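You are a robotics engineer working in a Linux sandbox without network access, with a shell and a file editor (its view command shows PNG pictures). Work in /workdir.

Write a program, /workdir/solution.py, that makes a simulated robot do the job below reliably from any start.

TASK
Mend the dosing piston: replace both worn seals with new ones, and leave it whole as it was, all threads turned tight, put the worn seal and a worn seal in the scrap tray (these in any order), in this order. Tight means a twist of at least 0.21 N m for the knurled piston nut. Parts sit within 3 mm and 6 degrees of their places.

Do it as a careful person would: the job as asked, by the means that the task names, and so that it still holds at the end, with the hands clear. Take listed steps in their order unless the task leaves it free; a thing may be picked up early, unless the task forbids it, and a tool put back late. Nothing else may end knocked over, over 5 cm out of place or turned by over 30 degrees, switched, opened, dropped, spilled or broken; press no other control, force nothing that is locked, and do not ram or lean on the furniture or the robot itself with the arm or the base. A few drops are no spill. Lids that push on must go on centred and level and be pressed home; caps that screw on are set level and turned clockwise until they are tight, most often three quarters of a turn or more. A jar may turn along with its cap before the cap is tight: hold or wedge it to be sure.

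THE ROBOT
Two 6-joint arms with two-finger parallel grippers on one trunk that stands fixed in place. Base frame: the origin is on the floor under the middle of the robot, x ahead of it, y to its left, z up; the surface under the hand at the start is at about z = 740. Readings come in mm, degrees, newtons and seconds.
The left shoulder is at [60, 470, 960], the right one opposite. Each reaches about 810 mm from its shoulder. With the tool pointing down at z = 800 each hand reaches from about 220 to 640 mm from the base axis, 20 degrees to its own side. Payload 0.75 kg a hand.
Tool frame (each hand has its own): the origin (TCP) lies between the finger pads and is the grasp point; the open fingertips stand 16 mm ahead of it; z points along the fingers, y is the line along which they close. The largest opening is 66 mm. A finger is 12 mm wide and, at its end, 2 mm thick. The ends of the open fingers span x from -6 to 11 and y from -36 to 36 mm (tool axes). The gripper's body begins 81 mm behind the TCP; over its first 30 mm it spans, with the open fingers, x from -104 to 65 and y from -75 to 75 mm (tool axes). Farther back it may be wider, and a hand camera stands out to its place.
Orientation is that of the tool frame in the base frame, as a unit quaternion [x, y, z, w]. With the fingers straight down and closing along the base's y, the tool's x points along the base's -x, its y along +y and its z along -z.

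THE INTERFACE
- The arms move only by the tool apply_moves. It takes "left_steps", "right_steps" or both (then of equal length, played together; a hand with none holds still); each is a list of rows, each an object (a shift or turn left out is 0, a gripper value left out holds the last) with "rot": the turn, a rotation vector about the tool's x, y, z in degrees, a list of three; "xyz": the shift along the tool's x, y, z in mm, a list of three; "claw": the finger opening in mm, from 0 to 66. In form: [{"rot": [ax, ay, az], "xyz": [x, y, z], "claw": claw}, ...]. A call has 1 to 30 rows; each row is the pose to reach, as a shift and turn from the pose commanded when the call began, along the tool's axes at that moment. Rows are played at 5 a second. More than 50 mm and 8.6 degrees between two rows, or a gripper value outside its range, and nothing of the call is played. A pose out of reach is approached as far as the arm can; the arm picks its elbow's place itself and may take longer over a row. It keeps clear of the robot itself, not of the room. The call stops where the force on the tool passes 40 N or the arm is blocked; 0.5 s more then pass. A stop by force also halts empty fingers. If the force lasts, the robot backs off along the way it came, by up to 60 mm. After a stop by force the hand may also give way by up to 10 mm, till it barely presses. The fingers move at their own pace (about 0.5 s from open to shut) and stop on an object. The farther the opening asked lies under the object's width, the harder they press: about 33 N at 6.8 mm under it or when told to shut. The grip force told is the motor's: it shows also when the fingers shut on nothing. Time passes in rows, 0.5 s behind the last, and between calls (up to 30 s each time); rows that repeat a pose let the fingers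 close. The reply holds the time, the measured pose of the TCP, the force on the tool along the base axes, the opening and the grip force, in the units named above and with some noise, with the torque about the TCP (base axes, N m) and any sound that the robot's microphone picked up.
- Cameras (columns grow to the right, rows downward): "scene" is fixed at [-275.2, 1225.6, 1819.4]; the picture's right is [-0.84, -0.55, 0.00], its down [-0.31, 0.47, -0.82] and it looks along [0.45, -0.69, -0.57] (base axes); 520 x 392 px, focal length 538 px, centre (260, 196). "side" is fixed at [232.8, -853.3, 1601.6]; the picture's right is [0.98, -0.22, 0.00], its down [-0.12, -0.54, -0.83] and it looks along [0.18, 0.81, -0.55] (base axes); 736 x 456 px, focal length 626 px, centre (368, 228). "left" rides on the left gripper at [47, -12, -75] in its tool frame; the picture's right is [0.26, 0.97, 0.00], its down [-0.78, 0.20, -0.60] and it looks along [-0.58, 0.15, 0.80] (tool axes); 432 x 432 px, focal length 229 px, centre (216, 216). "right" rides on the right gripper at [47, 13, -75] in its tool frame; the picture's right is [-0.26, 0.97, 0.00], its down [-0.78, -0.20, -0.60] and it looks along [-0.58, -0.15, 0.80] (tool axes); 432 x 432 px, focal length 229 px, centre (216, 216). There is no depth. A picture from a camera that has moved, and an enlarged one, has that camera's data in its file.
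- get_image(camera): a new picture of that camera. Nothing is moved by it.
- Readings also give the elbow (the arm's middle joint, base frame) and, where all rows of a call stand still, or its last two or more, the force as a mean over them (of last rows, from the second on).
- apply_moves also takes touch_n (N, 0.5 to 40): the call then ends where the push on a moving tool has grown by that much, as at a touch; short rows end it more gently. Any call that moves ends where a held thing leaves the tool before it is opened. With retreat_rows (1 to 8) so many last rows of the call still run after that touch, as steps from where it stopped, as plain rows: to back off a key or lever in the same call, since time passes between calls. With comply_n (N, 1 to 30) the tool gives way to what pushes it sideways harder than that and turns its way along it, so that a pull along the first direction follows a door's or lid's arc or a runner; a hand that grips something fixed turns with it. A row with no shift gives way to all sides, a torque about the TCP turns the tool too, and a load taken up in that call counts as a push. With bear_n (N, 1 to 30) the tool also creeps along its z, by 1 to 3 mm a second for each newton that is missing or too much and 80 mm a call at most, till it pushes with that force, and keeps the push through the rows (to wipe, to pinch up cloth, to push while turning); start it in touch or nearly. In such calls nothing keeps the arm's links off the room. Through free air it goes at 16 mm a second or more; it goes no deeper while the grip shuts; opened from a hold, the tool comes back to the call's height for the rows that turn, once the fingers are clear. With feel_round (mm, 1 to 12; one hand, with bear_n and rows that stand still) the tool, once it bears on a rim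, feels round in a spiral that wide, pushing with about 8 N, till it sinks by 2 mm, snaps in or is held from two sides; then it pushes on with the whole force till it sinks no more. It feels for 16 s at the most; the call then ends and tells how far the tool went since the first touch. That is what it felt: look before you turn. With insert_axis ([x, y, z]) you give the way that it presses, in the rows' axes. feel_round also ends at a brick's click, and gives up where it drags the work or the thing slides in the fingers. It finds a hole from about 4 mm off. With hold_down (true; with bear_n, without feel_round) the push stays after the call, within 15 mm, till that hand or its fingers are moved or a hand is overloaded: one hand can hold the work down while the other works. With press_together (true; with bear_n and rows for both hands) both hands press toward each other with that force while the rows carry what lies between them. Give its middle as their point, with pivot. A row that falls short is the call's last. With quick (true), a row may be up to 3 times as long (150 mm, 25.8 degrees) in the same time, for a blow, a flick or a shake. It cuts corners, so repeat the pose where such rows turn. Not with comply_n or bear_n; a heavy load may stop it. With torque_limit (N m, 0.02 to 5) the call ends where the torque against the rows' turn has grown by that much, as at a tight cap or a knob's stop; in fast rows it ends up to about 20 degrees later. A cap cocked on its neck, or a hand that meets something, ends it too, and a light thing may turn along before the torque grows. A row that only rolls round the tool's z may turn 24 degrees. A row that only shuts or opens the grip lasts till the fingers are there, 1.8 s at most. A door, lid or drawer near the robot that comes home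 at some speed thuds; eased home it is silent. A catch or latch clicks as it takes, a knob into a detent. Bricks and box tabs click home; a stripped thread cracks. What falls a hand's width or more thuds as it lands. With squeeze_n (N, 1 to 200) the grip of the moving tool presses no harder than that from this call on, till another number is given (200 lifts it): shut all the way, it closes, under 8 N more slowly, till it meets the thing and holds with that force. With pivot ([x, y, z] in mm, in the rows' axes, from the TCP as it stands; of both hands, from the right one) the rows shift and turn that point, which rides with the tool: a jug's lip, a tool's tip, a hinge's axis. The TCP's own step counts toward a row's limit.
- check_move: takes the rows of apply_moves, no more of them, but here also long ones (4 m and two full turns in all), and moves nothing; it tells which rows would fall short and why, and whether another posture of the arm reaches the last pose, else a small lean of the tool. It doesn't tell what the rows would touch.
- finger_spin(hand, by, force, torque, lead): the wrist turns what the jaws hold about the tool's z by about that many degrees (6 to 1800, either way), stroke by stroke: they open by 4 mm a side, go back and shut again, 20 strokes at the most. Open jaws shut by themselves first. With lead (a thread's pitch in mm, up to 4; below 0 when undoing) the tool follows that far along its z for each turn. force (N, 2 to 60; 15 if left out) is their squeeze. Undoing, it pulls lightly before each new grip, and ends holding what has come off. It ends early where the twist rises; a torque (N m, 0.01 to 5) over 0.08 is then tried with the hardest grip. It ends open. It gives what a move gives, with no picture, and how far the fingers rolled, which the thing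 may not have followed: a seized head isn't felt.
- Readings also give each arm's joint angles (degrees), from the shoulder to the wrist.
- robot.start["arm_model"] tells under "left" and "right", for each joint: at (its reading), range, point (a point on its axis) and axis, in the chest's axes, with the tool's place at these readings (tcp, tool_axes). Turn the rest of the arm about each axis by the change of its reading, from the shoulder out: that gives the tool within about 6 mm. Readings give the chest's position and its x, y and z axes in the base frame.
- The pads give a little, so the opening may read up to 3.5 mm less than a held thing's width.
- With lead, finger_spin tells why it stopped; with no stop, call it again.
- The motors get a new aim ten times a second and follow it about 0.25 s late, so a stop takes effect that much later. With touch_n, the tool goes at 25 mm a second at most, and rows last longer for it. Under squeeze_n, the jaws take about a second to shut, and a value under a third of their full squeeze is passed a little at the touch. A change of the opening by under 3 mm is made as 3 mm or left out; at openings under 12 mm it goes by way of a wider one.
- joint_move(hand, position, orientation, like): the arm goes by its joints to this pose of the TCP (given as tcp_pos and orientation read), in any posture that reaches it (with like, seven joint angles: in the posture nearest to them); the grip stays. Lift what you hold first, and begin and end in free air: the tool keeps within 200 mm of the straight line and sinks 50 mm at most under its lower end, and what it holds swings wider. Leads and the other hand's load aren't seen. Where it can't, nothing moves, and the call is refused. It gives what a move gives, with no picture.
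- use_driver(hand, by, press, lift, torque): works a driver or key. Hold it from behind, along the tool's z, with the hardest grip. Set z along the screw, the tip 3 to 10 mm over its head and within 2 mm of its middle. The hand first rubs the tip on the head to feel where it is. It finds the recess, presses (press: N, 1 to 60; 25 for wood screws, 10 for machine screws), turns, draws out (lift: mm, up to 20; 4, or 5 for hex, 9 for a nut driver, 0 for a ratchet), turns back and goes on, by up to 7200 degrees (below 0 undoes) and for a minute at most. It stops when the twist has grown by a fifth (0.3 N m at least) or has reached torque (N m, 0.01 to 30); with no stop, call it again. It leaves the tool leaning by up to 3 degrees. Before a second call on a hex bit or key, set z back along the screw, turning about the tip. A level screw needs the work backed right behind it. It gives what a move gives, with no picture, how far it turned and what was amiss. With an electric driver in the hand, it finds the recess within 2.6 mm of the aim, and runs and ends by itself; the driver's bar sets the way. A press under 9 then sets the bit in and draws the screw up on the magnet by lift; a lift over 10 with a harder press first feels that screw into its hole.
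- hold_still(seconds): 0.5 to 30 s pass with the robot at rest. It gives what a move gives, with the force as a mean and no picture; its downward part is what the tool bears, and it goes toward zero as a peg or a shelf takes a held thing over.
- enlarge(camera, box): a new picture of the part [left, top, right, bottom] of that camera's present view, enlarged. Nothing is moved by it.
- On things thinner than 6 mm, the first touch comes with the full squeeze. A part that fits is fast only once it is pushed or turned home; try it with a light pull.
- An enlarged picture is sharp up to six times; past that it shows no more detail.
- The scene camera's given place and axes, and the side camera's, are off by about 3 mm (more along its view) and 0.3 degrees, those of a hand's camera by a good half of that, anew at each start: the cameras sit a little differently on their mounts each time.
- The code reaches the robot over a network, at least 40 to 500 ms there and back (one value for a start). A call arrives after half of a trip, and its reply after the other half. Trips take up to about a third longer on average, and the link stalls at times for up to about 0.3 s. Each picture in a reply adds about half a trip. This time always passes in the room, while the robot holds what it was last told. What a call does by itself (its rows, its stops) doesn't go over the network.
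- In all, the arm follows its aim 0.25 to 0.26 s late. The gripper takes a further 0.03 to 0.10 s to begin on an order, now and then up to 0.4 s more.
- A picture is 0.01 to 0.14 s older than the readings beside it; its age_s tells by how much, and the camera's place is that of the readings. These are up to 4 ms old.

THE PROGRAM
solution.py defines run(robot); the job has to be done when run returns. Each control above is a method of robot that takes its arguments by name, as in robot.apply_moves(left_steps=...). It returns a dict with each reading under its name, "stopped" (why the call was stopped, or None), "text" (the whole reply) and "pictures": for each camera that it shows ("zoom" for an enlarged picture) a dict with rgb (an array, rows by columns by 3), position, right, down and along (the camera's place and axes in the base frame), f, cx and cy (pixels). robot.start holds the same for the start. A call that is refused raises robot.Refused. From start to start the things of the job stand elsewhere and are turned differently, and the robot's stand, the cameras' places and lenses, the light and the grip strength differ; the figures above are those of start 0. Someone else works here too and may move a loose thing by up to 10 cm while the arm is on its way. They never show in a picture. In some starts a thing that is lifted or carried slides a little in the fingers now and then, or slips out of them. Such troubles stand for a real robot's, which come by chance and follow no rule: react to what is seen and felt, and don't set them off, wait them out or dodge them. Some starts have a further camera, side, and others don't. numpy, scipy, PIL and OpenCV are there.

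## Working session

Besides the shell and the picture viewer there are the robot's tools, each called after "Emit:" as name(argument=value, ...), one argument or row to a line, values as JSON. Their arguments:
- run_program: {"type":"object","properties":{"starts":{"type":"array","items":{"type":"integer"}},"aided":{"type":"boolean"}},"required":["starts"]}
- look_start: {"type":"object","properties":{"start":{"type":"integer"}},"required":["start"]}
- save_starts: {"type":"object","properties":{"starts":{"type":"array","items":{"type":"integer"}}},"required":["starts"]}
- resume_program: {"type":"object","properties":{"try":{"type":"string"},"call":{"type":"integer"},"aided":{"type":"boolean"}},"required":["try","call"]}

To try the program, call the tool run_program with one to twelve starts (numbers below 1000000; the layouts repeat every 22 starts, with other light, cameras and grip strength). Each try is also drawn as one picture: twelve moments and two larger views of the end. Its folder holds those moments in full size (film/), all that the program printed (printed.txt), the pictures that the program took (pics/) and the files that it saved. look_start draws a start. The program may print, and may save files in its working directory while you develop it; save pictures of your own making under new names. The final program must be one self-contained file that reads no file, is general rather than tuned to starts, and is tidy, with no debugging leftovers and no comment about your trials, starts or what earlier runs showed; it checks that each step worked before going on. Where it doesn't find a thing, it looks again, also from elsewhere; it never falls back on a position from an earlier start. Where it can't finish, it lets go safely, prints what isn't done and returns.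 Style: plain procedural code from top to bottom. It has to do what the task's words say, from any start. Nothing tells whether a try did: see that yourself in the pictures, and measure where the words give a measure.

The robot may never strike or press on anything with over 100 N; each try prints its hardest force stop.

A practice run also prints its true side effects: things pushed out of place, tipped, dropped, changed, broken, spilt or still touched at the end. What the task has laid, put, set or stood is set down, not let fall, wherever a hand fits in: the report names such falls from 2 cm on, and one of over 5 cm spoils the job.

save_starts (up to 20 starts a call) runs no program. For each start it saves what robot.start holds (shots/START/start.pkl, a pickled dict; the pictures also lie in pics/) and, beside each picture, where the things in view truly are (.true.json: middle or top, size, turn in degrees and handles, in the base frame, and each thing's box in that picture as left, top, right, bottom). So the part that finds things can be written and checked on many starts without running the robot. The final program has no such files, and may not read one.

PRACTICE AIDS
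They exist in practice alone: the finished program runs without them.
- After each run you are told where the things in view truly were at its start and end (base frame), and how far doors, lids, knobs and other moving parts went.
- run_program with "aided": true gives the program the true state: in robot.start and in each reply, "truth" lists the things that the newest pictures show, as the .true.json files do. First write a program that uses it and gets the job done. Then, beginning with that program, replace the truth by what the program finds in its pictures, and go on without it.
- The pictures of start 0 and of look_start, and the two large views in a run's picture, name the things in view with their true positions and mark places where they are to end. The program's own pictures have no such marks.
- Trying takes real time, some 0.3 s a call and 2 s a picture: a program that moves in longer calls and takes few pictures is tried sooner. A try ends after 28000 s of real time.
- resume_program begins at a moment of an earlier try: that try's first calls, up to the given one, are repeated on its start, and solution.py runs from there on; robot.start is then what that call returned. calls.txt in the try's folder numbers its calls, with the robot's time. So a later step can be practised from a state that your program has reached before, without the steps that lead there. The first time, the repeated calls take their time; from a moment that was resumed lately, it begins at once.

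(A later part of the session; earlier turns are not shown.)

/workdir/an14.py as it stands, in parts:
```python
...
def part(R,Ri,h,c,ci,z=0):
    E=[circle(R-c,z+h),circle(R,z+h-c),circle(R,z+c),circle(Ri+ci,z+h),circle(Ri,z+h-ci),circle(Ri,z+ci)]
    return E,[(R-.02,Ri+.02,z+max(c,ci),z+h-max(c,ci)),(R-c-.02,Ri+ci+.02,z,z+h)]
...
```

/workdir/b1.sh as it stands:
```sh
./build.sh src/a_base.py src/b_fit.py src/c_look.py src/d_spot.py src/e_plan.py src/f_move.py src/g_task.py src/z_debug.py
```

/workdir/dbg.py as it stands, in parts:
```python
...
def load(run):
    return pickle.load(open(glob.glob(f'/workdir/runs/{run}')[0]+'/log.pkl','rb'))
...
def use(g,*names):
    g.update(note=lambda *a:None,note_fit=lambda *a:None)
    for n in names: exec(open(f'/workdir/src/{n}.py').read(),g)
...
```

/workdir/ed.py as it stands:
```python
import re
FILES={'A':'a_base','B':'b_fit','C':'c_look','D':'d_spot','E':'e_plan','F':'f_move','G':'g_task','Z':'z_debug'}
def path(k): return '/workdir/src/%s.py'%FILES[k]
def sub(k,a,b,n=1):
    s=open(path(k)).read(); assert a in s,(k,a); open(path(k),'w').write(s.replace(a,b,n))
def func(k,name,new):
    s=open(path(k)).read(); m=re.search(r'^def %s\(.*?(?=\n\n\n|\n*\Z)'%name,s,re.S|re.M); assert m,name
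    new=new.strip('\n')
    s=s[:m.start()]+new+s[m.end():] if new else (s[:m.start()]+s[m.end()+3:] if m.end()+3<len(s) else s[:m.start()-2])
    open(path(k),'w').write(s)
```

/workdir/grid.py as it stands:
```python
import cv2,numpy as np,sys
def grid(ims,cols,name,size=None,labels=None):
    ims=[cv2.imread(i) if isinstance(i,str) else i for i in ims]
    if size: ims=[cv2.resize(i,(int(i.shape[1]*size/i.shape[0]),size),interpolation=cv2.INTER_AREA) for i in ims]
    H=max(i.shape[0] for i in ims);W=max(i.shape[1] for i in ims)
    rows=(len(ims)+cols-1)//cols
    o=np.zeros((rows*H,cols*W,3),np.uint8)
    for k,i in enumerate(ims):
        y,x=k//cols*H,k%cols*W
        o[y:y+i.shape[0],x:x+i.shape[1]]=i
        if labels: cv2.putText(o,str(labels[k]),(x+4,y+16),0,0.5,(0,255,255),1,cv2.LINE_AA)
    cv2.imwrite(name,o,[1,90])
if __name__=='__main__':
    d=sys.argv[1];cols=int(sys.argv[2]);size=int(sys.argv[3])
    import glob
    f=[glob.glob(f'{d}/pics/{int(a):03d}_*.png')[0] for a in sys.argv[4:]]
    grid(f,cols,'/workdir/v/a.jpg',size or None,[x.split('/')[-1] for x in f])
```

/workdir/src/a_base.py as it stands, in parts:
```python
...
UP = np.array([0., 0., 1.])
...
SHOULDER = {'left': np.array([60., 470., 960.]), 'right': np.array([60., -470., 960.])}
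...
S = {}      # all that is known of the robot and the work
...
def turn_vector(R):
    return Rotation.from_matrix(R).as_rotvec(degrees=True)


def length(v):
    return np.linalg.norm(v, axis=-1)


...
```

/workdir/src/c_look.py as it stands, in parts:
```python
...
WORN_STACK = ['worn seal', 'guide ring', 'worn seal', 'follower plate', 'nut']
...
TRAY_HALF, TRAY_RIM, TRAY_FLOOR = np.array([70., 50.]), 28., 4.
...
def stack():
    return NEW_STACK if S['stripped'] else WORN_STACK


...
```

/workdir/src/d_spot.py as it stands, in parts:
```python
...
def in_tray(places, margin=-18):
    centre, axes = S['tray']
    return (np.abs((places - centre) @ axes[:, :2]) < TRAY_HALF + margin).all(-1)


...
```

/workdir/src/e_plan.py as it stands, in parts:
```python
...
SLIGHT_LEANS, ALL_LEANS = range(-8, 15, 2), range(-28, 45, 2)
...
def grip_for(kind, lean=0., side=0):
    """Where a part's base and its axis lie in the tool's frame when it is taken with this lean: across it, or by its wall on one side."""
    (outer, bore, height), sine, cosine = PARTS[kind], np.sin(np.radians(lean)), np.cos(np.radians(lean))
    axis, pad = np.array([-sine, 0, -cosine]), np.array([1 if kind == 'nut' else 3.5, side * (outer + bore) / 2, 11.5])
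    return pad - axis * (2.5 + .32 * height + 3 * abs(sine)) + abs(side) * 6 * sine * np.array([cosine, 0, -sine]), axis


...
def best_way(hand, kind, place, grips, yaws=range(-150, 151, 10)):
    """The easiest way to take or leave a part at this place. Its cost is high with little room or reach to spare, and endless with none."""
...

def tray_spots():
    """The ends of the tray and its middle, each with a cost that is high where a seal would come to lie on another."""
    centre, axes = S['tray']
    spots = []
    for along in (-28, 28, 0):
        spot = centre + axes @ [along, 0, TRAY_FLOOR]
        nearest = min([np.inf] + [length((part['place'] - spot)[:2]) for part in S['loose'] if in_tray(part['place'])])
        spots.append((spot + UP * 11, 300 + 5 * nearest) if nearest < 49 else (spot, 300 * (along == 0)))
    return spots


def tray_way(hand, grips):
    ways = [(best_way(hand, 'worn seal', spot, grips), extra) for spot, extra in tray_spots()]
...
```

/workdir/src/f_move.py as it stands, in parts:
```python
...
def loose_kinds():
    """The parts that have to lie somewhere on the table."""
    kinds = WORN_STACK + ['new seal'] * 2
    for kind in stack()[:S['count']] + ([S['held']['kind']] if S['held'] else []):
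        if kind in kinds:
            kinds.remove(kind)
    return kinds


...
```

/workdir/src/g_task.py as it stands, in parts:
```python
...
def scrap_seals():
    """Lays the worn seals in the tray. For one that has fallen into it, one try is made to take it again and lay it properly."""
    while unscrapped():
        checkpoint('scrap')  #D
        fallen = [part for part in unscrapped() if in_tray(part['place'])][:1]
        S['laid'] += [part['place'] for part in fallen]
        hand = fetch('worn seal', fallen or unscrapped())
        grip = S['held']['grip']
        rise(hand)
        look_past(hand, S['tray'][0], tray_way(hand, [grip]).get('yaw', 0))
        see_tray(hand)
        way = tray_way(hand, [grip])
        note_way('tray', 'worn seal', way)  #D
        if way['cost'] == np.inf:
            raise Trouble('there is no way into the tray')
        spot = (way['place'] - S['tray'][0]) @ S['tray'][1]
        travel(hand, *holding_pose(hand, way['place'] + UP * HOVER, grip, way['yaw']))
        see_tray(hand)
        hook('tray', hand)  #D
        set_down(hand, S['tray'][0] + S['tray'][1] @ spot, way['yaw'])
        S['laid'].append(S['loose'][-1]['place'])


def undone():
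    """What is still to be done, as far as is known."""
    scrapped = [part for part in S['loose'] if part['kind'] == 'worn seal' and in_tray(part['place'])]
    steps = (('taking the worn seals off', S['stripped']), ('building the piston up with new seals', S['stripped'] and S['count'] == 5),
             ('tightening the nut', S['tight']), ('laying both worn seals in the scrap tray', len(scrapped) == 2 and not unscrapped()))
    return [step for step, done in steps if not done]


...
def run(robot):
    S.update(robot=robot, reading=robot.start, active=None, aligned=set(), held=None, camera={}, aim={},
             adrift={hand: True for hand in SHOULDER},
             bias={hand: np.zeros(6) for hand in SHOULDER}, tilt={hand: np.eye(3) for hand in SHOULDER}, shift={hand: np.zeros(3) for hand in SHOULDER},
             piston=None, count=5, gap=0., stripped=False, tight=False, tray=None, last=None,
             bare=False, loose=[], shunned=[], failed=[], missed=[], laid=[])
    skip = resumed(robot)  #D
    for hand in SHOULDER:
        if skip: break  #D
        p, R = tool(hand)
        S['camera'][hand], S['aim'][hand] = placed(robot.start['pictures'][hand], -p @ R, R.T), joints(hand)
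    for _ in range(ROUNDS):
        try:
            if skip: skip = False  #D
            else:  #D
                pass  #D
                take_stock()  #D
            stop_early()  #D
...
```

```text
truly, at the end (base frame, mm): new seal middle [392.0, 63.0, 847.0], turned -157.0 degrees; guide ring middle [392.0, 62.0, 834.0], turned 89.0 degrees; new seal middle [392.0, 62.0, 820.0], turned -144.0 degrees; follower plate middle [392.0, 63.0, 858.0], turned -101.0 degrees; knurled piston nut middle [392.0, 63.0, 871.0], turned -54.0 degrees; worn seal middle [440.0, 196.0, 749.0], turned -53.0 degrees; worn seal middle [389.0, 175.0, 749.0], turned 29.0 degrees; scrap top [415.0, 183.0, 744.0], turned -69.0 degrees; seal tin middle [272.0, -533.0, 750.0], turned -78.0 degrees; knurled coil nut middle [262.0, 463.0, 748.0], turned 90.0 degrees; coil plug middle [327.0, 463.0, 754.0], turned -90.0 degrees; white spares box right front ear middle [280.0, -430.0, 741.0], turned to -0.0 degrees (shut 90.0, open 0.0); knurled coil nut middle [262.0, 403.0, 748.0], turned 90.0 degrees; coil plug middle [327.0, 402.0, 754.0], turned -90.0 degrees; bronze silencer middle [404.0, 437.0, 770.0], turned -90.0 degrees; fuse carton middle [362.0, -537.0, 750.0], turned -96.0 degrees
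truly, parts that move: white spares box left front ear turns from 90 (shut) to 0 (open) degrees: -0 at the start, -0 to -0 on the way, -0 at the end; white spares box left side turns from 90 (shut) to 0 (open) degrees: -0 at the start, -0 to -0 on the way, -0 at the end; white spares box right front ear turns from 90 (shut) to 0 (open) degrees: -0 at the start, -0 to -0 on the way, -0 at the end; white spares box right side turns from 90 (shut) to 0 (open) degrees: -0 at the start, -0 to -0 on the way, -0 at the end; white spares box wall top turns from 90 (shut) to 0 (open) degrees: -0 at the start, -0 to -0 on the way, -0 at the end; white spares box left back ear turns from 90 (shut) to 0 (open) degrees: 0 at the start, 0 to 0 on the way, 0 at the end; white spares box front wall turns from 90 (shut) to 0 (open) degrees: -0 at the start, -0 to -0 on the way, -0 at the end; white spares box inner wall turns from 90 (shut) to 0 (open) degrees: -0 at the start, -0 to -0 on the way, -0 at the end
Trouble: the new seal is not where it was. Taking stock again.
The nut is tight with 0.37 N m.
The piston is mended and the worn seals are in the scrap tray.

start 435: the program ran to its end; ended at 823 s after 598 calls; force stops 0; side effects: none; picture: runs/044_start435/film.png
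truly, at the start (base frame, mm): new seal middle [442.0, -18.0, 745.0], turned 173.0 degrees; guide ring middle [492.0, 163.0, 834.0], turned -90.0 degrees; new seal middle [571.0, 96.0, 745.0], turned -57.0 degrees; follower plate middle [492.0, 163.0, 858.0], turned -90.0 degrees; knurled piston nut middle [492.0, 163.0, 872.0], turned -90.0 degrees; worn seal middle [492.0, 163.0, 820.0], turned -90.0 degrees; worn seal middle [492.0, 163.0, 847.0], turned -90.0 degrees; scrap top [529.0, 278.0, 744.0], turned -121.0 degrees; white spares box left front ear middle [380.0, -115.0, 741.0], turned to -0.0 degrees (shut 90.0, open 0.0); white spares box inner wall middle [323.0, -222.0, 741.0], turned to -0.0 degrees (shut 90.0, open 0.0); white spares box wall top middle [351.0, -222.0, 741.0], turned to -0.0 degrees (shut 90.0, open 0.0); white spares box front wall middle [380.0, -222.0, 741.0], turned to -0.0 degrees (shut 90.0, open 0.0); white spares box left side middle [472.0, -115.0, 741.0], turned to -0.0 degrees (shut 90.0, open 0.0); white spares box middle [472.0, -222.0, 741.0], turned -90.0 degrees; white spares box right front ear middle [380.0, -329.0, 741.0], turned to -0.0 degrees (shut 90.0, open 0.0); white spares box left back ear middle [564.0, -115.0, 741.0], turned to 0.0 degrees (shut 90.0, open 0.0)
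truly, at the end (base frame, mm): new seal middle [492.0, 163.0, 847.0], turned -154.0 degrees; guide ring middle [492.0, 162.0, 834.0], turned -91.0 degrees; new seal middle [492.0, 162.0, 820.0], turned -76.0 degrees; follower plate middle [492.0, 163.0, 858.0], turned -92.0 degrees; knurled piston nut middle [492.0, 163.0, 872.0], turned -3.0 degrees; worn seal middle [556.0, 265.0, 749.0], turned -97.0 degrees; worn seal middle [511.0, 294.0, 749.0], turned -79.0 degrees; scrap top [530.0, 278.0, 744.0], turned -121.0 degrees; knurled coil nut middle [362.0, 443.0, 748.0], turned 90.0 degrees; knurled coil nut middle [362.0, 503.0, 748.0], turned 90.0 degrees; seal tin middle [372.0, -432.0, 750.0], turned -78.0 degrees; knurled coil nut middle [362.0, 563.0, 748.0], turned 90.0 degrees; coil plug middle [427.0, 443.0, 754.0], turned -90.0 degrees; coil plug middle [427.0, 503.0, 754.0], turned -90.0 degrees; coil plug middle [427.0, 563.0, 754.0], turned -90.0 degrees; white spares box right front ear middle [380.0, -329.0, 741.0], turned to -0.0 degrees (shut 90.0, open 0.0)
truly, parts that move: white spares box left front ear turns from 90 (shut) to 0 (open) degrees: -0 at the start, -0 to -0 on the way, -0 at the end; white spares box inner wall turns from 90 (shut) to 0 (open) degrees: -0 at the start, -0 to -0 on the way, -0 at the end; white spares box wall top turns from 90 (shut) to 0 (open) degrees: -0 at the start, -0 to -0 on the way, -0 at the end; white spares box front wall turns from 90 (shut) to 0 (open) degrees: -0 at the start, -0 to -0 on the way, -0 at the end; white spares box left side turns from 90 (shut) to 0 (open) degrees: -0 at the start, -0 to -0 on the way, -0 at the end; white spares box right front ear turns from 90 (shut) to 0 (open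) degrees: -0 at the start, -0 to -0 on the way, -0 at the end; white spares box left back ear turns from 90 (shut) to 0 (open) degrees: 0 at the start, 0 to 0 on the way, 0 at the end; white spares box right side turns from 90 (shut) to 0 (open) degrees: -0 at the start, -0 to -0 on the way, -0 at the end
Trouble: the new seal is not where it was. Taking stock again.
The nut is tight with 0.37 N m.
The piston is mended and the worn seals are in the scrap tray.

start 440: the program ran to its end; ended at 817 s after 595 calls; force stops 0; side effects: none; picture: runs/044_start440/film.png
truly, at the start (base frame, mm): new seal middle [639.0, 78.0, 745.0], turned -90.0 degrees; guide ring middle [542.0, 163.0, 834.0], turned -90.0 degrees; new seal middle [406.0, 1.0, 745.0], turned 19.0 degrees; follower plate middle [542.0, 163.0, 858.0], turned -90.0 degrees; knurled piston nut middle [542.0, 163.0, 872.0], turned -90.0 degrees; worn seal middle [542.0, 163.0, 820.0], turned -90.0 degrees; worn seal middle [542.0, 163.0, 847.0], turned -90.0 degrees; scrap top [410.0, 182.0, 744.0], turned -119.0 degrees; white spares box left front ear middle [430.0, -115.0, 741.0], turned to -0.0 degrees (shut 90.0, open 0.0); white spares box inner wall middle [373.0, -222.0, 741.0], turned to -0.0 degrees (shut 90.0, open 0.0); white spares box wall top middle [401.0, -222.0, 741.0], turned to -0.0 degrees (shut 90.0, open 0.0); white spares box front wall middle [430.0, -222.0, 741.0], turned to -0.0 degrees (shut 90.0, open 0.0); white spares box left side middle [522.0, -115.0, 741.0], turned to -0.0 degrees (shut 90.0, open 0.0); white spares box middle [522.0, -222.0, 741.0], turned -90.0 degrees; white spares box right front ear middle [430.0, -330.0, 741.0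], turned to -0.0 degrees (shut 90.0, open 0.0); white spares box left back ear middle [614.0, -116.0, 741.0], turned to 0.0 degrees (shut 90.0, open 0.0)
truly, at the end (base frame, mm): new seal middle [542.0, 162.0, 820.0], turned 103.0 degrees; guide ring middle [542.0, 162.0, 834.0], turned -92.0 degrees; new seal middle [542.0, 163.0, 847.0], turned 37.0 degrees; follower plate middle [541.0, 163.0, 858.0], turned -93.0 degrees; knurled piston nut middle [542.0, 162.0, 872.0], turned -51.0 degrees; worn seal middle [437.0, 168.0, 749.0], turned -96.0 degrees; worn seal middle [387.0, 195.0, 749.0], turned -87.0 degrees; scrap top [410.0, 182.0, 744.0], turned -119.0 degrees; knurled coil nut middle [412.0, 443.0, 748.0], turned 90.0 degrees; knurled coil nut middle [412.0, 503.0, 748.0], turned 90.0 degrees; seal tin middle [422.0, -433.0, 750.0], turned -78.0 degrees; knurled coil nut middle [412.0, 563.0, 748.0], turned 90.0 degrees; coil plug middle [477.0, 443.0, 754.0], turned -90.0 degrees; coil plug middle [477.0, 503.0, 754.0], turned -90.0 degrees; coil plug middle [477.0, 563.0, 754.0], turned -90.0 degrees; white spares box right front ear middle [430.0, -330.0, 741.0], turned to -0.0 degrees (shut 90.0, open 0.0)
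truly, parts that move: white spares box left front ear turns from 90 (shut) to 0 (open) degrees: -0 at the start, -0 to -0 on the way, -0 at the end; white spares box inner wall turns from 90 (shut) to 0 (open) degrees: -0 at the start, -0 to -0 on the way, -0 at the end; white spares box wall top turns from 90 (shut) to 0 (open) degrees: -0 at the start, -0 to -0 on the way, -0 at the end; white spares box front wall turns from 90 (shut) to 0 (open) degrees: -0 at the start, -0 to -0 on the way, -0 at the end; white spares box left side turns from 90 (shut) to 0 (open) degrees: -0 at the start, -0 to -0 on the way, -0 at the end; white spares box right front ear turns from 90 (shut) to 0 (open) degrees: -0 at the start, -0 to -0 on the way, -0 at the end; white spares box left back ear turns from 90 (shut) to 0 (open) degrees: 0 at the start, 0 to 0 on the way, 0 at the end; white spares box left lid wing turns from 90 (shut) to 0 (open) degrees: 0 at the start, 0 to 0 on the way, 0 at the end
The nut is tight with 0.37 N m.
The piston is mended and the worn seals are in the scrap tray.

start 438: the program ran to its end; ended at 709 s after 546 calls; force stops 0; side effects: none; picture: runs/044_start438/film.png
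truly, at the start (base frame, mm): new seal middle [275.0, 129.0, 745.0], turned -109.0 degrees; guide ring middle [442.0, 113.0, 834.0], turned -90.0 degrees; new seal middle [458.0, -6.0, 745.0], turned -84.0 degrees; follower plate middle [442.0, 113.0, 858.0], turned -90.0 degrees; knurled piston nut middle [442.0, 113.0, 872.0], turned -90.0 degrees; worn seal middle [442.0, 113.0, 820.0], turned -90.0 degrees; worn seal middle [442.0, 113.0, 847.0], turned -90.0 degrees; scrap top [450.0, 254.0, 744.0], turned -87.0 degrees; white spares box left front ear middle [330.0, -165.0, 741.0], turned to -0.0 degrees (shut 90.0, open 0.0); white spares box left side middle [422.0, -165.0, 741.0], turned to -0.0 degrees (shut 90.0, open 0.0); knurled coil nut middle [312.0, 393.0, 748.0], turned 90.0 degrees; coil plug middle [377.0, 393.0, 754.0], turned -90.0 degrees; white spares box wall top middle [301.0, -272.0, 741.0], turned to -0.0 degrees (shut 90.0, open 0.0); white spares box inner wall middle [273.0, -272.0, 741.0], turned to -0.0 degrees (shut 90.0, open 0.0); white spares box front wall middle [330.0, -272.0, 741.0], turned to -0.0 degrees (shut 90.0, open 0.0); bronze silencer middle [454.0, 417.0, 770.0], turned -90.0 degrees
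truly, at the end (base frame, mm): new seal middle [442.0, 113.0, 847.0], turned -97.0 degrees; guide ring middle [442.0, 113.0, 834.0], turned -91.0 degrees; new seal middle [442.0, 113.0, 820.0], turned -83.0 degrees; follower plate middle [442.0, 112.0, 858.0], turned -80.0 degrees; knurled piston nut middle [442.0, 113.0, 872.0], turned -45.0 degrees; worn seal middle [482.0, 253.0, 749.0], turned -33.0 degrees; worn seal middle [428.0, 250.0, 749.0], turned -77.0 degrees; scrap top [452.0, 253.0, 744.0], turned -87.0 degrees; knurled coil nut middle [312.0, 453.0, 748.0], turned 90.0 degrees; knurled coil nut middle [312.0, 513.0, 748.0], turned 90.0 degrees; seal tin middle [322.0, -483.0, 750.0], turned -78.0 degrees; knurled coil nut middle [312.0, 393.0, 748.0], turned 90.0 degrees; coil plug middle [377.0, 453.0, 754.0], turned -90.0 degrees; coil plug middle [377.0, 513.0, 754.0], turned -90.0 degrees; coil plug middle [377.0, 393.0, 754.0], turned -90.0 degrees; white spares box right front ear middle [330.0, -380.0, 741.0], turned to -0.0 degrees (shut 90.0, open 0.0)
truly, parts that move: white spares box left front ear turns from 90 (shut) to 0 (open) degrees: -0 at the start, -0 to -0 on the way, -0 at the end; white spares box left side turns from 90 (shut) to 0 (open) degrees: -0 at the start, -0 to -0 on the way, -0 at the end; white spares box wall top turns from 90 (shut) to 0 (open) degrees: -0 at the start, -0 to -0 on the way, -0 at the end; white spares box inner wall turns from 90 (shut) to 0 (open) degrees: -0 at the start, -0 to -0 on the way, -0 at the end; white spares box front wall turns from 90 (shut) to 0 (open) degrees: -0 at the start, -0 to -0 on the way, -0 at the end; white spares box right front ear turns from 90 (shut) to 0 (open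) degrees: -0 at the start, -0 to -0 on the way, -0 at the end; white spares box left back ear turns from 90 (shut) to 0 (open) degrees: 0 at the start, 0 to 0 on the way, 0 at the end; white spares box left lid wing turns from 90 (shut) to 0 (open) degrees: 0 at the start, 0 to 0 on the way, 0 at the end
The nut is tight with 0.38 N m.
The piston is mended and the worn seals are in the scrap tray.

start 436: the program ran to its end; ended at 942 s after 688 calls; force stops 0; side effects: none; picture: runs/044_start436/film.png
truly, at the start (base frame, mm): new seal middle [449.0, 129.0, 745.0], turned -55.0 degrees; guide ring middle [442.0, 13.0, 834.0], turned -90.0 degrees; new seal middle [509.0, -140.0, 745.0], turned -39.0 degrees; follower plate middle [442.0, 13.0, 858.0], turned -90.0 degrees; knurled piston nut middle [442.0, 13.0, 872.0], turned -90.0 degrees; worn seal middle [442.0, 13.0, 820.0], turned -90.0 degrees; worn seal middle [442.0, 13.0, 847.0], turned -90.0 degrees; scrap top [378.0, -144.0, 744.0], turned 76.0 degrees; coil plug middle [377.0, 293.0, 754.0], turned -90.0 degrees; knurled coil nut middle [312.0, 293.0, 748.0], turned 90.0 degrees; bronze silencer middle [454.0, 318.0, 770.0], turned -90.0 degrees; pressure gauge middle [510.0, 318.0, 778.0], turned -90.0 degrees; coil plug middle [377.0, 353.0, 754.0], turned -90.0 degrees; knurled coil nut middle [312.0, 353.0, 748.0], turned 90.0 degrees; scrap tray middle [378.0, -144.0, 754.0], turned 76.0 degrees; white spares box left front ear middle [330.0, -265.0, 741.0], turned to -0.0 degrees (shut 90.0, open 0.0)
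truly, at the end (base frame, mm): new seal middle [441.0, 13.0, 847.0], turned -67.0 degrees; guide ring middle [442.0, 13.0, 834.0], turned -90.0 degrees; new seal middle [442.0, 13.0, 820.0], turned 99.0 degrees; follower plate middle [442.0, 13.0, 858.0], turned -41.0 degrees; knurled piston nut middle [442.0, 13.0, 871.0], turned 61.0 degrees; worn seal middle [399.0, -151.0, 749.0], turned 13.0 degrees; worn seal middle [352.0, -137.0, 749.0], turned -143.0 degrees; scrap top [380.0, -146.0, 744.0], turned 76.0 degrees; knurled coil nut middle [312.0, 413.0, 748.0], turned 90.0 degrees; white spares box right front ear middle [330.0, -479.0, 741.0], turned to -0.0 degrees (shut 90.0, open 0.0); coil plug middle [377.0, 413.0, 754.0], turned -90.0 degrees; seal tin middle [322.0, -582.0, 750.0], turned -78.0 degrees; white spares box inner wall middle [273.0, -372.0, 741.0], turned to -0.0 degrees (shut 90.0, open 0.0); knurled coil nut middle [312.0, 353.0, 748.0], turned 90.0 degrees; white spares box wall top middle [301.0, -372.0, 741.0], turned to -0.0 degrees (shut 90.0, open 0.0); white spares box front wall middle [330.0, -372.0, 741.0], turned to -0.0 degrees (shut 90.0, open 0.0)
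truly, parts that move: white spares box left front ear turns from 90 (shut) to 0 (open) degrees: -0 at the start, -0 to -0 on the way, -0 at the end; white spares box right front ear turns from 90 (shut) to 0 (open) degrees: -0 at the start, -0 to -0 on the way, -0 at the end; white spares box left side turns from 90 (shut) to 0 (open) degrees: -0 at the start, -0 to -0 on the way, -0 at the end; white spares box left back ear turns from 90 (shut) to 0 (open) degrees: 0 at the start, 0 to 0 on the way, 0 at the end; white spares box front wall turns from 90 (shut) to 0 (open) degrees: -0 at the start, -0 to -0 on the way, -0 at the end; white spares box wall top turns from 90 (shut) to 0 (open) degrees: -0 at the start, -0 to -0 on the way, -0 at the end; white spares box inner wall turns from 90 (shut) to 0 (open) degrees: -0 at the start, -0 to -0 on the way, -0 at the end; white spares box right side turns from 90 (shut) to 0 (open) degrees: -0 at the start, -0 to -0 on the way, -0 at the end
Trouble: the follower plate does not come off. Taking stock again.
Trouble: there is no way to take the new seal. Taking stock again.
The nut is tight with 0.38 N m.
The piston is mended and the worn seals are in the scrap tray.

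start 422: the program ran to its end; ended at 889 s after 583 calls; force stops 0; side effects: none; picture: runs/044_start422/film.png
truly, at the start (base frame, mm): new seal middle [324.0, 54.0, 745.0], turned 142.0 degrees; guide ring middle [442.0, 113.0, 834.0], turned -90.0 degrees; new seal middle [502.0, -10.0, 745.0], turned 66.0 degrees; follower plate middle [442.0, 113.0, 858.0], turned -90.0 degrees; knurled piston nut middle [442.0, 113.0, 872.0], turned -90.0 degrees; worn seal middle [442.0, 113.0, 820.0], turned -90.0 degrees; worn seal middle [442.0, 113.0, 847.0], turned -90.0 degrees; scrap top [426.0, 217.0, 744.0], turned -92.0 degrees; white spares box left front ear middle [330.0, -165.0, 741.0], turned to -0.0 degrees (shut 90.0, open 0.0); white spares box left side middle [422.0, -165.0, 741.0], turned to -0.0 degrees (shut 90.0, open 0.0); scrap tray middle [426.0, 217.0, 754.0], turned -92.0 degrees; coil plug middle [377.0, 393.0, 754.0], turned -90.0 degrees; knurled coil nut middle [312.0, 393.0, 748.0], turned 90.0 degrees; bronze silencer middle [454.0, 417.0, 770.0], turned -90.0 degrees; white spares box left back ear middle [514.0, -166.0, 741.0], turned to 0.0 degrees (shut 90.0, open 0.0); coil plug middle [377.0, 453.0, 754.0], turned -90.0 degrees
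truly, at the end (base frame, mm): new seal middle [442.0, 113.0, 847.0], turned 165.0 degrees; guide ring middle [442.0, 112.0, 834.0], turned -91.0 degrees; new seal middle [442.0, 113.0, 820.0], turned 37.0 degrees; follower plate middle [442.0, 113.0, 858.0], turned -92.0 degrees; knurled piston nut middle [442.0, 112.0, 872.0], turned -43.0 degrees; worn seal middle [457.0, 219.0, 749.0], turned -78.0 degrees; worn seal middle [401.0, 218.0, 749.0], turned -80.0 degrees; scrap top [427.0, 217.0, 744.0], turned -92.0 degrees; seal tin middle [322.0, -483.0, 750.0], turned -78.0 degrees; knurled coil nut middle [312.0, 453.0, 748.0], turned 90.0 degrees; knurled coil nut middle [312.0, 513.0, 748.0], turned 90.0 degrees; knurled coil nut middle [312.0, 393.0, 748.0], turned 90.0 degrees; coil plug middle [377.0, 453.0, 754.0], turned -90.0 degrees; coil plug middle [377.0, 513.0, 754.0], turned -90.0 degrees; coil plug middle [377.0, 393.0, 754.0], turned -90.0 degrees; white spares box right front ear middle [330.0, -380.0, 741.0], turned to -0.0 degrees (shut 90.0, open 0.0)
truly, parts that move: white spares box left front ear turns from 90 (shut) to 0 (open) degrees: -0 at the start, -0 to -0 on the way, -0 at the end; white spares box left side turns from 90 (shut) to 0 (open) degrees: -0 at the start, -0 to -0 on the way, -0 at the end; white spares box left back ear turns from 90 (shut) to 0 (open) degrees: 0 at the start, 0 to 0 on the way, 0 at the end; white spares box right front ear turns from 90 (shut) to 0 (open) degrees: -0 at the start, -0 to -0 on the way, -0 at the end; white spares box right side turns from 90 (shut) to 0 (open) degrees: -0 at the start, -0 to -0 on the way, -0 at the end; white spares box front wall turns from 90 (shut) to 0 (open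) degrees: -0 at the start, -0 to -0 on the way, -0 at the end; white spares box wall top turns from 90 (shut) to 0 (open) degrees: -0 at the start, -0 to -0 on the way, -0 at the end; white spares box inner wall turns from 90 (shut) to 0 (open) degrees: -0 at the start, -0 to -0 on the way, -0 at the end
The nut is tight with 0.36 N m.
The piston is mended and the worn seals are in the scrap tray.
```

```bash
cd /workdir && for s in 425 469 447; do echo "-- $s"; awk '/GAP/{f=1} f' runs/044_start$s/log.txt | grep "PARK\|PICK\|TROUBLE\|TRAY\|spotted\|down\|ASKEW" | sed 's/  */ /g' | cut -c1-110 | head -19; done; echo -- 436; grep -B7 -A3 "TROUBLE" runs/044_start436/log.txt | sed 's/  */ /g' | cut -c1-130
```

```text
-- 425
 496 616.7 PICK worn seal right [245. -62. 740.] cost 94 lean 28 yaw 70 room 23
 512 642.3 TRAY worn seal right [504. 12. 744.] cost 295 lean 28 yaw 20 room 4
 525 655.5 down [ 1.9 0.02 -4.66]
 527 657.2 PICK worn seal left [395. -9. 740.] cost 113 lean 16 yaw 40 room 24
 552 693.1 TRAY worn seal left [499. 7. 755.] cost 563 lean 16 yaw 0 room 8
 562 703.2 down [ 1.77 -0.52 -0.17]
 579 737.8 spotted worn seal [511.15 18.32 744.45] 0.9
 586 756.6 spotted worn seal [519.15 18.32 744.45] 0.91
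 593 775.8 spotted worn seal [519.15 18.32 744.45] 0.91
 601 799.8 spotted worn seal [509.21 18.29 744.52] 0.89
 601 799.8 spotted worn seal [ 181.21 -223.71 740.52] 0.53
 608 818.7 spotted worn seal [519.21 18.29 744.52] 0.91
 608 818.7 spotted worn seal [ 179.21 -213.71 740.52] 0.52
 615 838.0 spotted worn seal [519.21 18.29 744.52] 0.91
 623 862.5 spotted worn seal [511.21 17.92 744.69] 0.9
 623 862.5 spotted worn seal [ 175.21 -214.08 740.69] 0.53
 630 881.1 spotted worn seal [519.21 13.92 744.69] 0.92
 630 881.1 spotted worn seal [ 175.21 -214.08 740.69] 0.53
 637 900.4 spotted worn seal [519.21 13.92 744.69] 0.92
-- 469
 517 812.2 PICK worn seal right [246. -62. 741.] cost 94 lean 28 yaw 70 room 24
 529 837.7 TRAY worn seal right [503. 12. 745.] cost 294 lean 28 yaw 20 room 4
 542 854.0 down [ 2.66 2.25 -7.37]
 544 856.3 PICK worn seal right [394. -4. 741.] cost 15 lean 4 yaw -20 room 24
 558 878.5 PARK worn seal right [342. -14. 741.] cost 133 lean 4 yaw 0 room 40
 569 894.4 down [-0.05 1.04 -0.99]
 571 896.6 PICK worn seal left [342. -12. 741.] cost 159 lean 32 yaw -20 room 32
 595 937.2 TRAY worn seal left [501. 11. 756.] cost 573 lean 32 yaw 0 room 6
 605 950.9 down [ 2.08 -2.37 2.38]
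 622 989.6 spotted worn seal [509.02 17.68 744.66] 0.92
 622 989.6 spotted worn seal [585.02 21.68 740.66] 0.53
 629 1010.4 spotted worn seal [513.02 11.68 744.66] 0.94
 629 1010.4 spotted worn seal [585.02 21.68 740.66] 0.53
 636 1031.9 spotted worn seal [513.02 11.68 744.66] 0.94
 636 1031.9 spotted worn seal [585.02 21.68 740.66] 0.53
 636 1031.9 PICK worn seal left [585. 22. 741.] cost 363 lean 34 yaw 10 room 4
 641 1047.5 TROUBLE the worn seal is not where it was
 656 1093.0 spotted worn seal [504.64 15.9 744.77] 0.92
 656 1093.0 spotted worn seal [ 406.64 -458.1 740.77] 0.53
-- 447
 472 730.0 PICK worn seal right [246. -57. 740.] cost 94 lean 28 yaw 70 room 24
 485 757.5 TRAY worn seal right [539. -34. 744.] cost 276 lean 28 yaw -30 room 5
 496 772.9 down [-0.27 0.43 -0.49]
 498 775.1 PICK worn seal left [395. -9. 740.] cost 112 lean 16 yaw 30 room 21
 524 817.8 TRAY worn seal left [500. 9. 744.] cost 332 lean 16 yaw 0 room 4
 535 832.5 down [ 0.98 -1.86 1.45]
 552 871.6 spotted worn seal [537.07 -29.82 743.59] 0.86
 552 871.6 spotted worn seal [501.07 8.18 743.59] 0.85
-- 436
 116 163.4 spot [np.float64(0.0)]
 127 174.6 crept -17.88 [ 1.5 -1.7 -7.4] 6 9.4
 127 174.6 down [ 0.37 -0.59 -1.52]
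 129 176.6 CHECKPOINT strip 4
 133 181.2 measure [-0. 0.08 0.32] [ 0.16 -0.04] 0.69 [-1.12 0.89 -1.68]
 137 185.4 settled 3 [ 0.23 -0.59 0.39]
 138 186.8 shut follower plate 43.9 32.5 [ 0.03 -0.49 1.19]
 139 188.3 TROUBLE the follower plate does not come off
 144 192.1 crept 10 [-0.1 -0.2 13.8] 0 -3.3
 151 206.7 leaflet 375 [145.5 -29.99 0. ] -1.0 263.07
 151 206.7 tray 0.9898493 [ 380.28 -144.37 741.99] 166.0
--
 270 389.2 PARK new seal right [ 272. -130. 742.] cost 662 lean 0 yaw 90 room 9
 272 392.6 spot [np.float64(0.0), np.float64(0.08), np.float64(0.0), np.float64(0.0), np.float64(0.0)]
 281 402.4 crept -17.41 [ 0.1 -0.3 -5.7] 6 18.1
 281 402.4 down [-0.99 -0.68 -0.29]
 283 404.2 PICK new seal left [ 271. -130. 742.] cost 373 lean 14 yaw 20 room 5
 289 419.5 measure [-6.21 -0.03 2.3 ] [0.12 0.82] 0.88 [-0.44 0.99 -1.67]
 289 419.5 PICK new seal none
 289 419.5 TROUBLE there is no way to take the new seal
 295 426.4 stack [0.67 0.4 0.28 0.34 0.15 0.14 0.13 0.13 0.16 0.16 0.14]
 295 426.4 measure [-0.5 -0.44 -0.13] [0.01 0.02] 0.67 [-1.18 1.35 -1.68]
 301 444.2 leaflet 449 [145.53 -27.99 0. ] -1.0 263.07
```

```bash
cd /workdir && cat > an38.py <<'E'
from dbg import *
import sys,pickle
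use(globals(),'a_base','b_fit','c_look','d_spot','e_plan')
for run,cp in [a.split(':') for a in sys.argv[1:]]:
    S.update(pickle.load(open(f'runs/{run}/cp_{cp}.pkl','rb')))
    print(run,cp,'tray',S['tray'][0].round(),turn_vector(S['tray'][1]).round(),[p['place'].round() for p in S['loose']])
    for spot,extra in tray_spots():
        for hand in SHOULDER:
            ws=[best_way(hand,'worn seal',spot,[grip_for('worn seal',l)]) for l in ALL_LEANS[::2]]
            print('  ',spot.round(),int(extra),hand,' '.join('%d:%d(r%.1f)'%(l,w['cost'],w['room']) for l,w in zip(ALL_LEANS[::2],ws) if w['cost']<np.inf))
E
ls runs/044_start425/cp_* runs/044_start469/cp_* | grep "cp_[45]" | tr '\n' ' '; python3 an38.py 044_start425:496 044_start425:527 044_start469:544 044_start447:498
```

```text
runs/044_start425/cp_496.pkl runs/044_start425/cp_527.pkl runs/044_start469/cp_413.pkl runs/044_start469/cp_517.pkl runs/044_start469/cp_544.pkl 044_start425 496 tray [518.  -9. 740.] [  0.   0. 130.] [array([245., -62., 740.]), array([395.,  -9., 740.])]
   [536. -30. 744.] 0 left 
   [536. -30. 744.] 0 right -28:345(r3.3) -24:402(r3.7) 28:289(r4.8) 32:315(r4.2) 36:343(r3.5)
   [500.  12. 744.] 0 left 16:333(r4.6) 20:268(r4.5) 24:306(r3.4)
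   [500.  12. 744.] 0 right 24:368(r4.3) 28:285(r4.9) 32:314(r4.2) 36:340(r3.6) 40:362(r3.2)
   [518.  -9. 744.] 300 left 24:386(r3.4)
   [518.  -9. 744.] 300 right -28:333(r3.7) -24:354(r5.6) 24:140(r13.2) 28:170(r11.5) 32:200(r9.7) 36:239(r7.5) 40:362(r3.2)
044_start425 527 tray [516.  -8. 740.] [  0.   0. 134.] [array([395.,  -9., 740.]), array([499.,  12., 744.])]
   [535. -29. 744.] 0 left 32:411(r3.4)
   [535. -29. 744.] 0 right 
   [497.  12. 755.] 309 left -28:311(r4.6) -24:269(r5.8) -20:230(r6.9) -16:278(r7.7) 16:160(r8.7) 20:182(r7.9) 24:198(r7.7) 28:210(r7.7) 32:222(r7.7) 36:254(r6.9) 40:356(r3.5) 44:372(r3.3)
   [497.  12. 755.] 309 right -28:369(r5.4) 24:311(r6.5) 28:207(r8.1) 32:217(r8.3) 36:238(r7.7) 40:243(r8.0) 44:356(r4.1)
   [516.  -8. 755.] 433 left 24:199(r7.7) 28:213(r7.6) 32:227(r7.6) 36:254(r6.9) 40:301(r5.6) 44:373(r3.3)
   [516.  -8. 755.] 433 right 
044_start469 544 tray [517.  -7. 741.] [  0.   0. 133.] [array([394.,  -4., 741.]), array([501.,  16., 745.])]
   [536. -28. 745.] 0 left 32:419(r3.1) 36:351(r3.1)
   [536. -28. 745.] 0 right 
   [498.  13. 756.] 319 left -28:292(r5.4) -24:251(r6.5) -20:222(r7.2) -16:281(r7.6) 16:153(r9.5) 20:173(r8.6) 24:198(r7.7) 28:216(r7.5) 32:229(r7.5) 36:241(r7.5) 40:354(r3.5) 44:370(r3.4)
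   [498.  13. 756.] 319 right -28:370(r5.4) 24:293(r7.3) 28:219(r7.5) 32:211(r8.9) 36:230(r8.0) 40:239(r8.3) 44:337(r4.8)
   [517.  -7. 756.] 440 left -28:335(r3.6) -24:397(r3.9) 24:208(r7.3) 28:224(r7.2) 32:247(r6.7) 36:271(r6.3) 40:294(r5.8) 44:371(r3.4)
   [517.  -7. 756.] 440 right 36:400(r4.6) 40:426(r4.0) 44:446(r3.7)
044_start447 498 tray [523.  -9. 740.] [  0.   0. 133.] [array([395.,  -9., 740.]), array([541., -29., 744.])]
   [542. -29. 755.] 302 left 32:311(r7.4) 36:243(r7.4) 40:281(r6.4) 44:324(r5.1)
   [542. -29. 755.] 302 right -28:232(r7.8) -24:311(r7.3) 24:309(r6.6) 28:236(r6.8) 32:218(r8.2) 36:238(r7.8) 40:267(r7.0) 44:315(r5.7)
   [504.  12. 744.] 0 left 16:317(r5.2) 20:249(r5.2) 24:285(r4.2)
   [504.  12. 744.] 0 right 
   [523.  -9. 755.] 437 left -28:375(r5.3) 24:276(r7.8) 28:219(r7.4) 32:231(r7.4) 36:243(r7.4) 40:281(r6.4) 44:370(r3.4)
   [523.  -9. 755.] 437 right 
```

```bash
cd /workdir && python3 - <<'E'
from ed import *
func('E','tray_spots','''
def tray_spots():
    """The tray's far end, near end and middle, each with a cost, which is high where a seal would come to lie on another."""
    centre, axes = S['tray']
    ends = [centre + axes @ [along, 0, TRAY_FLOOR] for along in (-28, 28)]
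    ends.sort(key=lambda end: -min(length(end - shoulder) for shoulder in SHOULDER.values()))
    spots = []
    for spot, cost in zip(ends + [centre + UP * TRAY_FLOOR], (0, 50, 400)):
        nearest = min([np.inf] + [length((part['place'] - spot)[:2]) for part in S['loose'] if in_tray(part['place'])])
        spots.append((spot + UP * 11, 500 + 5 * nearest) if nearest < 49 else (spot, cost))
    return spots
''')
sub('F', '''    """The parts that have to lie somewhere on the table."""
    kinds = WORN_STACK + ['new seal'] * 2
    for kind in stack()[:S['count']] + ([S['held']['kind']] if S['held'] else []):''',
'''    """The parts that have to lie in view on the table or in the tray."""
    kinds = WORN_STACK + ['new seal'] * 2
    for kind in stack()[:S['count']] + ([S['held']['kind']] if S['held'] else []) + ['worn seal'] * S['covered']:''')
sub('G', """        S['laid'].append(S['loose'][-1]['place'])
""", """        S['laid'].append(S['loose'][-1]['place'])
        S['covered'] = int(spot[2] > TRAY_FLOOR + 5)
""")
sub('G', """    scrapped = [part for part in S['loose'] if part['kind'] == 'worn seal' and in_tray(part['place'])]
""", """    scrapped = S['covered'] + sum(part['kind'] == 'worn seal' and in_tray(part['place']) for part in S['loose'])
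""")
sub('G', "len(scrapped) == 2 and", "scrapped >= 2 and")
sub('G', "missed=[], laid=[])", "missed=[], laid=[], covered=0)")
E
python3 final.py; bash b1.sh; python3 an38.py 044_start425:496 | cut -c1-90; echo "044_start425 496" > resume.txt
```

```text
undefined set() unused {'run', '_'}
1595 lines, longest 152
044_start425 496 tray [518.  -9. 740.] [  0.   0. 130.] [array([245., -62., 740.]), array(
   [536. -30. 744.] 0 left 
   [536. -30. 744.] 0 right -28:345(r3.3) -24:402(r3.7) 28:289(r4.8) 32:315(r4.2) 36:343(r
   [500.  12. 744.] 50 left 16:333(r4.6) 20:268(r4.5) 24:306(r3.4)
   [500.  12. 744.] 50 right 24:368(r4.3) 28:285(r4.9) 32:314(r4.2) 36:340(r3.6) 40:362(r3
   [518.  -9. 744.] 400 left 24:386(r3.4)
   [518.  -9. 744.] 400 right -28:333(r3.7) -24:354(r5.6) 24:140(r13.2) 28:170(r11.5) 32:2
```

Emit:
resume_program(
  try="044_start425",
  call=496,
  aided=true,
)

```text
start 425: the program ran to its end; ended at 724 s after 72 calls; force stops 0; side effects: none; picture: runs/045_start425/film.png
truly, at the start (base frame, mm): new seal middle [321.0, -21.0, 745.0], turned 166.0 degrees; guide ring middle [427.0, -127.0, 834.0], turned -135.0 degrees; new seal middle [356.0, -205.0, 745.0], turned 29.0 degrees; follower plate middle [427.0, -127.0, 858.0], turned -135.0 degrees; knurled piston nut middle [427.0, -127.0, 872.0], turned -135.0 degrees; worn seal middle [427.0, -127.0, 820.0], turned -135.0 degrees; worn seal middle [427.0, -127.0, 847.0], turned -135.0 degrees; scrap top [515.0, -2.0, 744.0], turned -140.0 degrees; scrap tray middle [515.0, -2.0, 754.0], turned -140.0 degrees; knurled coil nut middle [534.0, 163.0, 748.0], turned 45.0 degrees; coil plug middle [579.0, 117.0, 754.0], turned -135.0 degrees; knurled coil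 nut middle [576.0, 205.0, 748.0], turned 45.0 degrees; bronze silencer middle [652.0, 80.0, 770.0], turned -135.0 degrees; coil plug middle [622.0, 159.0, 754.0], turned -135.0 degrees; white spares box left side middle [217.0, -309.0, 741.0], turned to -0.0 degrees (shut 90.0, open 0.0); white spares box left front ear middle [152.0, -244.0, 741.0], turned to -0.0 degrees (shut 90.0, open 0.0)
truly, at the end (base frame, mm): new seal middle [427.0, -127.0, 847.0], turned -166.0 degrees; guide ring middle [427.0, -127.0, 834.0], turned -139.0 degrees; new seal middle [428.0, -127.0, 820.0], turned 60.0 degrees; follower plate middle [428.0, -127.0, 858.0], turned -131.0 degrees; knurled piston nut middle [427.0, -127.0, 871.0], turned -99.0 degrees; worn seal middle [520.0, 1.0, 760.0], turned 8.0 degrees; worn seal middle [519.0, -2.0, 749.0], turned 155.0 degrees; scrap top [517.0, -2.0, 744.0], turned -140.0 degrees; white spares box lid middle [268.0, -512.0, 741.0], turned to -0.0 degrees (shut 90.0, open 0.0); white spares box back wall middle [207.0, -450.0, 741.0], turned to -0.0 degrees (shut 90.0, open 0.0); white spares box left lid wing middle [338.0, -446.0, 741.0], turned to 0.0 degrees (shut 90.0, open 0.0); white spares box left back ear middle [282.0, -374.0, 741.0], turned to 0.0 degrees (shut 90.0, open 0.0); white spares box lid flap middle [326.0, -570.0, 741.0], turned to 0.0 degrees (shut 90.0, open 0.0); white spares box right lid wing middle [202.0, -582.0, 741.0], turned to 0.0 degrees (shut 90.0, open 0.0); white spares box middle [141.0, -385.0, 741.0], turned -135.0 degrees; white spares box left side middle [217.0, -309.0, 741.0], turned to -0.0 degrees (shut 90.0, open 0.0)
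truly, parts that move: white spares box left side turns from 90 (shut) to 0 (open) degrees: -0 at the start, -0 to -0 on the way, -0 at the end; white spares box left front ear turns from 90 (shut) to 0 (open) degrees: -0 at the start, -0 to -0 on the way, -0 at the end; white spares box left back ear turns from 90 (shut) to 0 (open) degrees: 0 at the start, 0 to 0 on the way, 0 at the end; white spares box left lid wing turns from 90 (shut) to 0 (open) degrees: 0 at the start, 0 to 0 on the way, 0 at the end; white spares box back wall turns from 90 (shut) to 0 (open) degrees: -0 at the start, -0 to -0 on the way, -0 at the end; white spares box lid turns from 90 (shut) to 0 (open) degrees: -0 at the start, -0 to -0 on the way, -0 at the end; white spares box lid flap turns from 90 (shut) to 0 (open) degrees: 0 at the start, 0 to 0 on the way, 0 at the end; white spares box right lid wing turns from 90 (shut) to 0 (open) degrees: 0 at the start, 0 to 0 on the way, 0 at the end
The piston is mended and the worn seals are in the scrap tray.
```

```bash
cd /workdir; grep -n "PICK\|TRAY" runs/045_start425/log.txt | head -60; wc -l src/*; cat b1.sh
```

```text
2: 496  616.7 PICK worn seal right [245. -62. 740.] cost 86 lean -28 yaw -20 room 27
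8: 511  640.8 TRAY worn seal right [520. -10. 744.] cost 738 lean -28 yaw 150 room 3
13: 524  654.3 PICK worn seal right [395.  -9. 740.] cost 75 lean 24 yaw -20 room 22
19: 542  679.5 TRAY worn seal right [520.  -7. 755.] cost 677 lean 24 yaw 0 room 18
  289 src/a_base.py
  151 src/b_fit.py
  191 src/c_look.py
  180 src/d_spot.py
  171 src/e_plan.py
  171 src/f_move.py
  495 src/g_task.py
   46 src/z_debug.py
 1694 total
./build.sh src/a_base.py src/b_fit.py src/c_look.py src/d_spot.py src/e_plan.py src/f_move.py src/g_task.py src/z_debug.py
```

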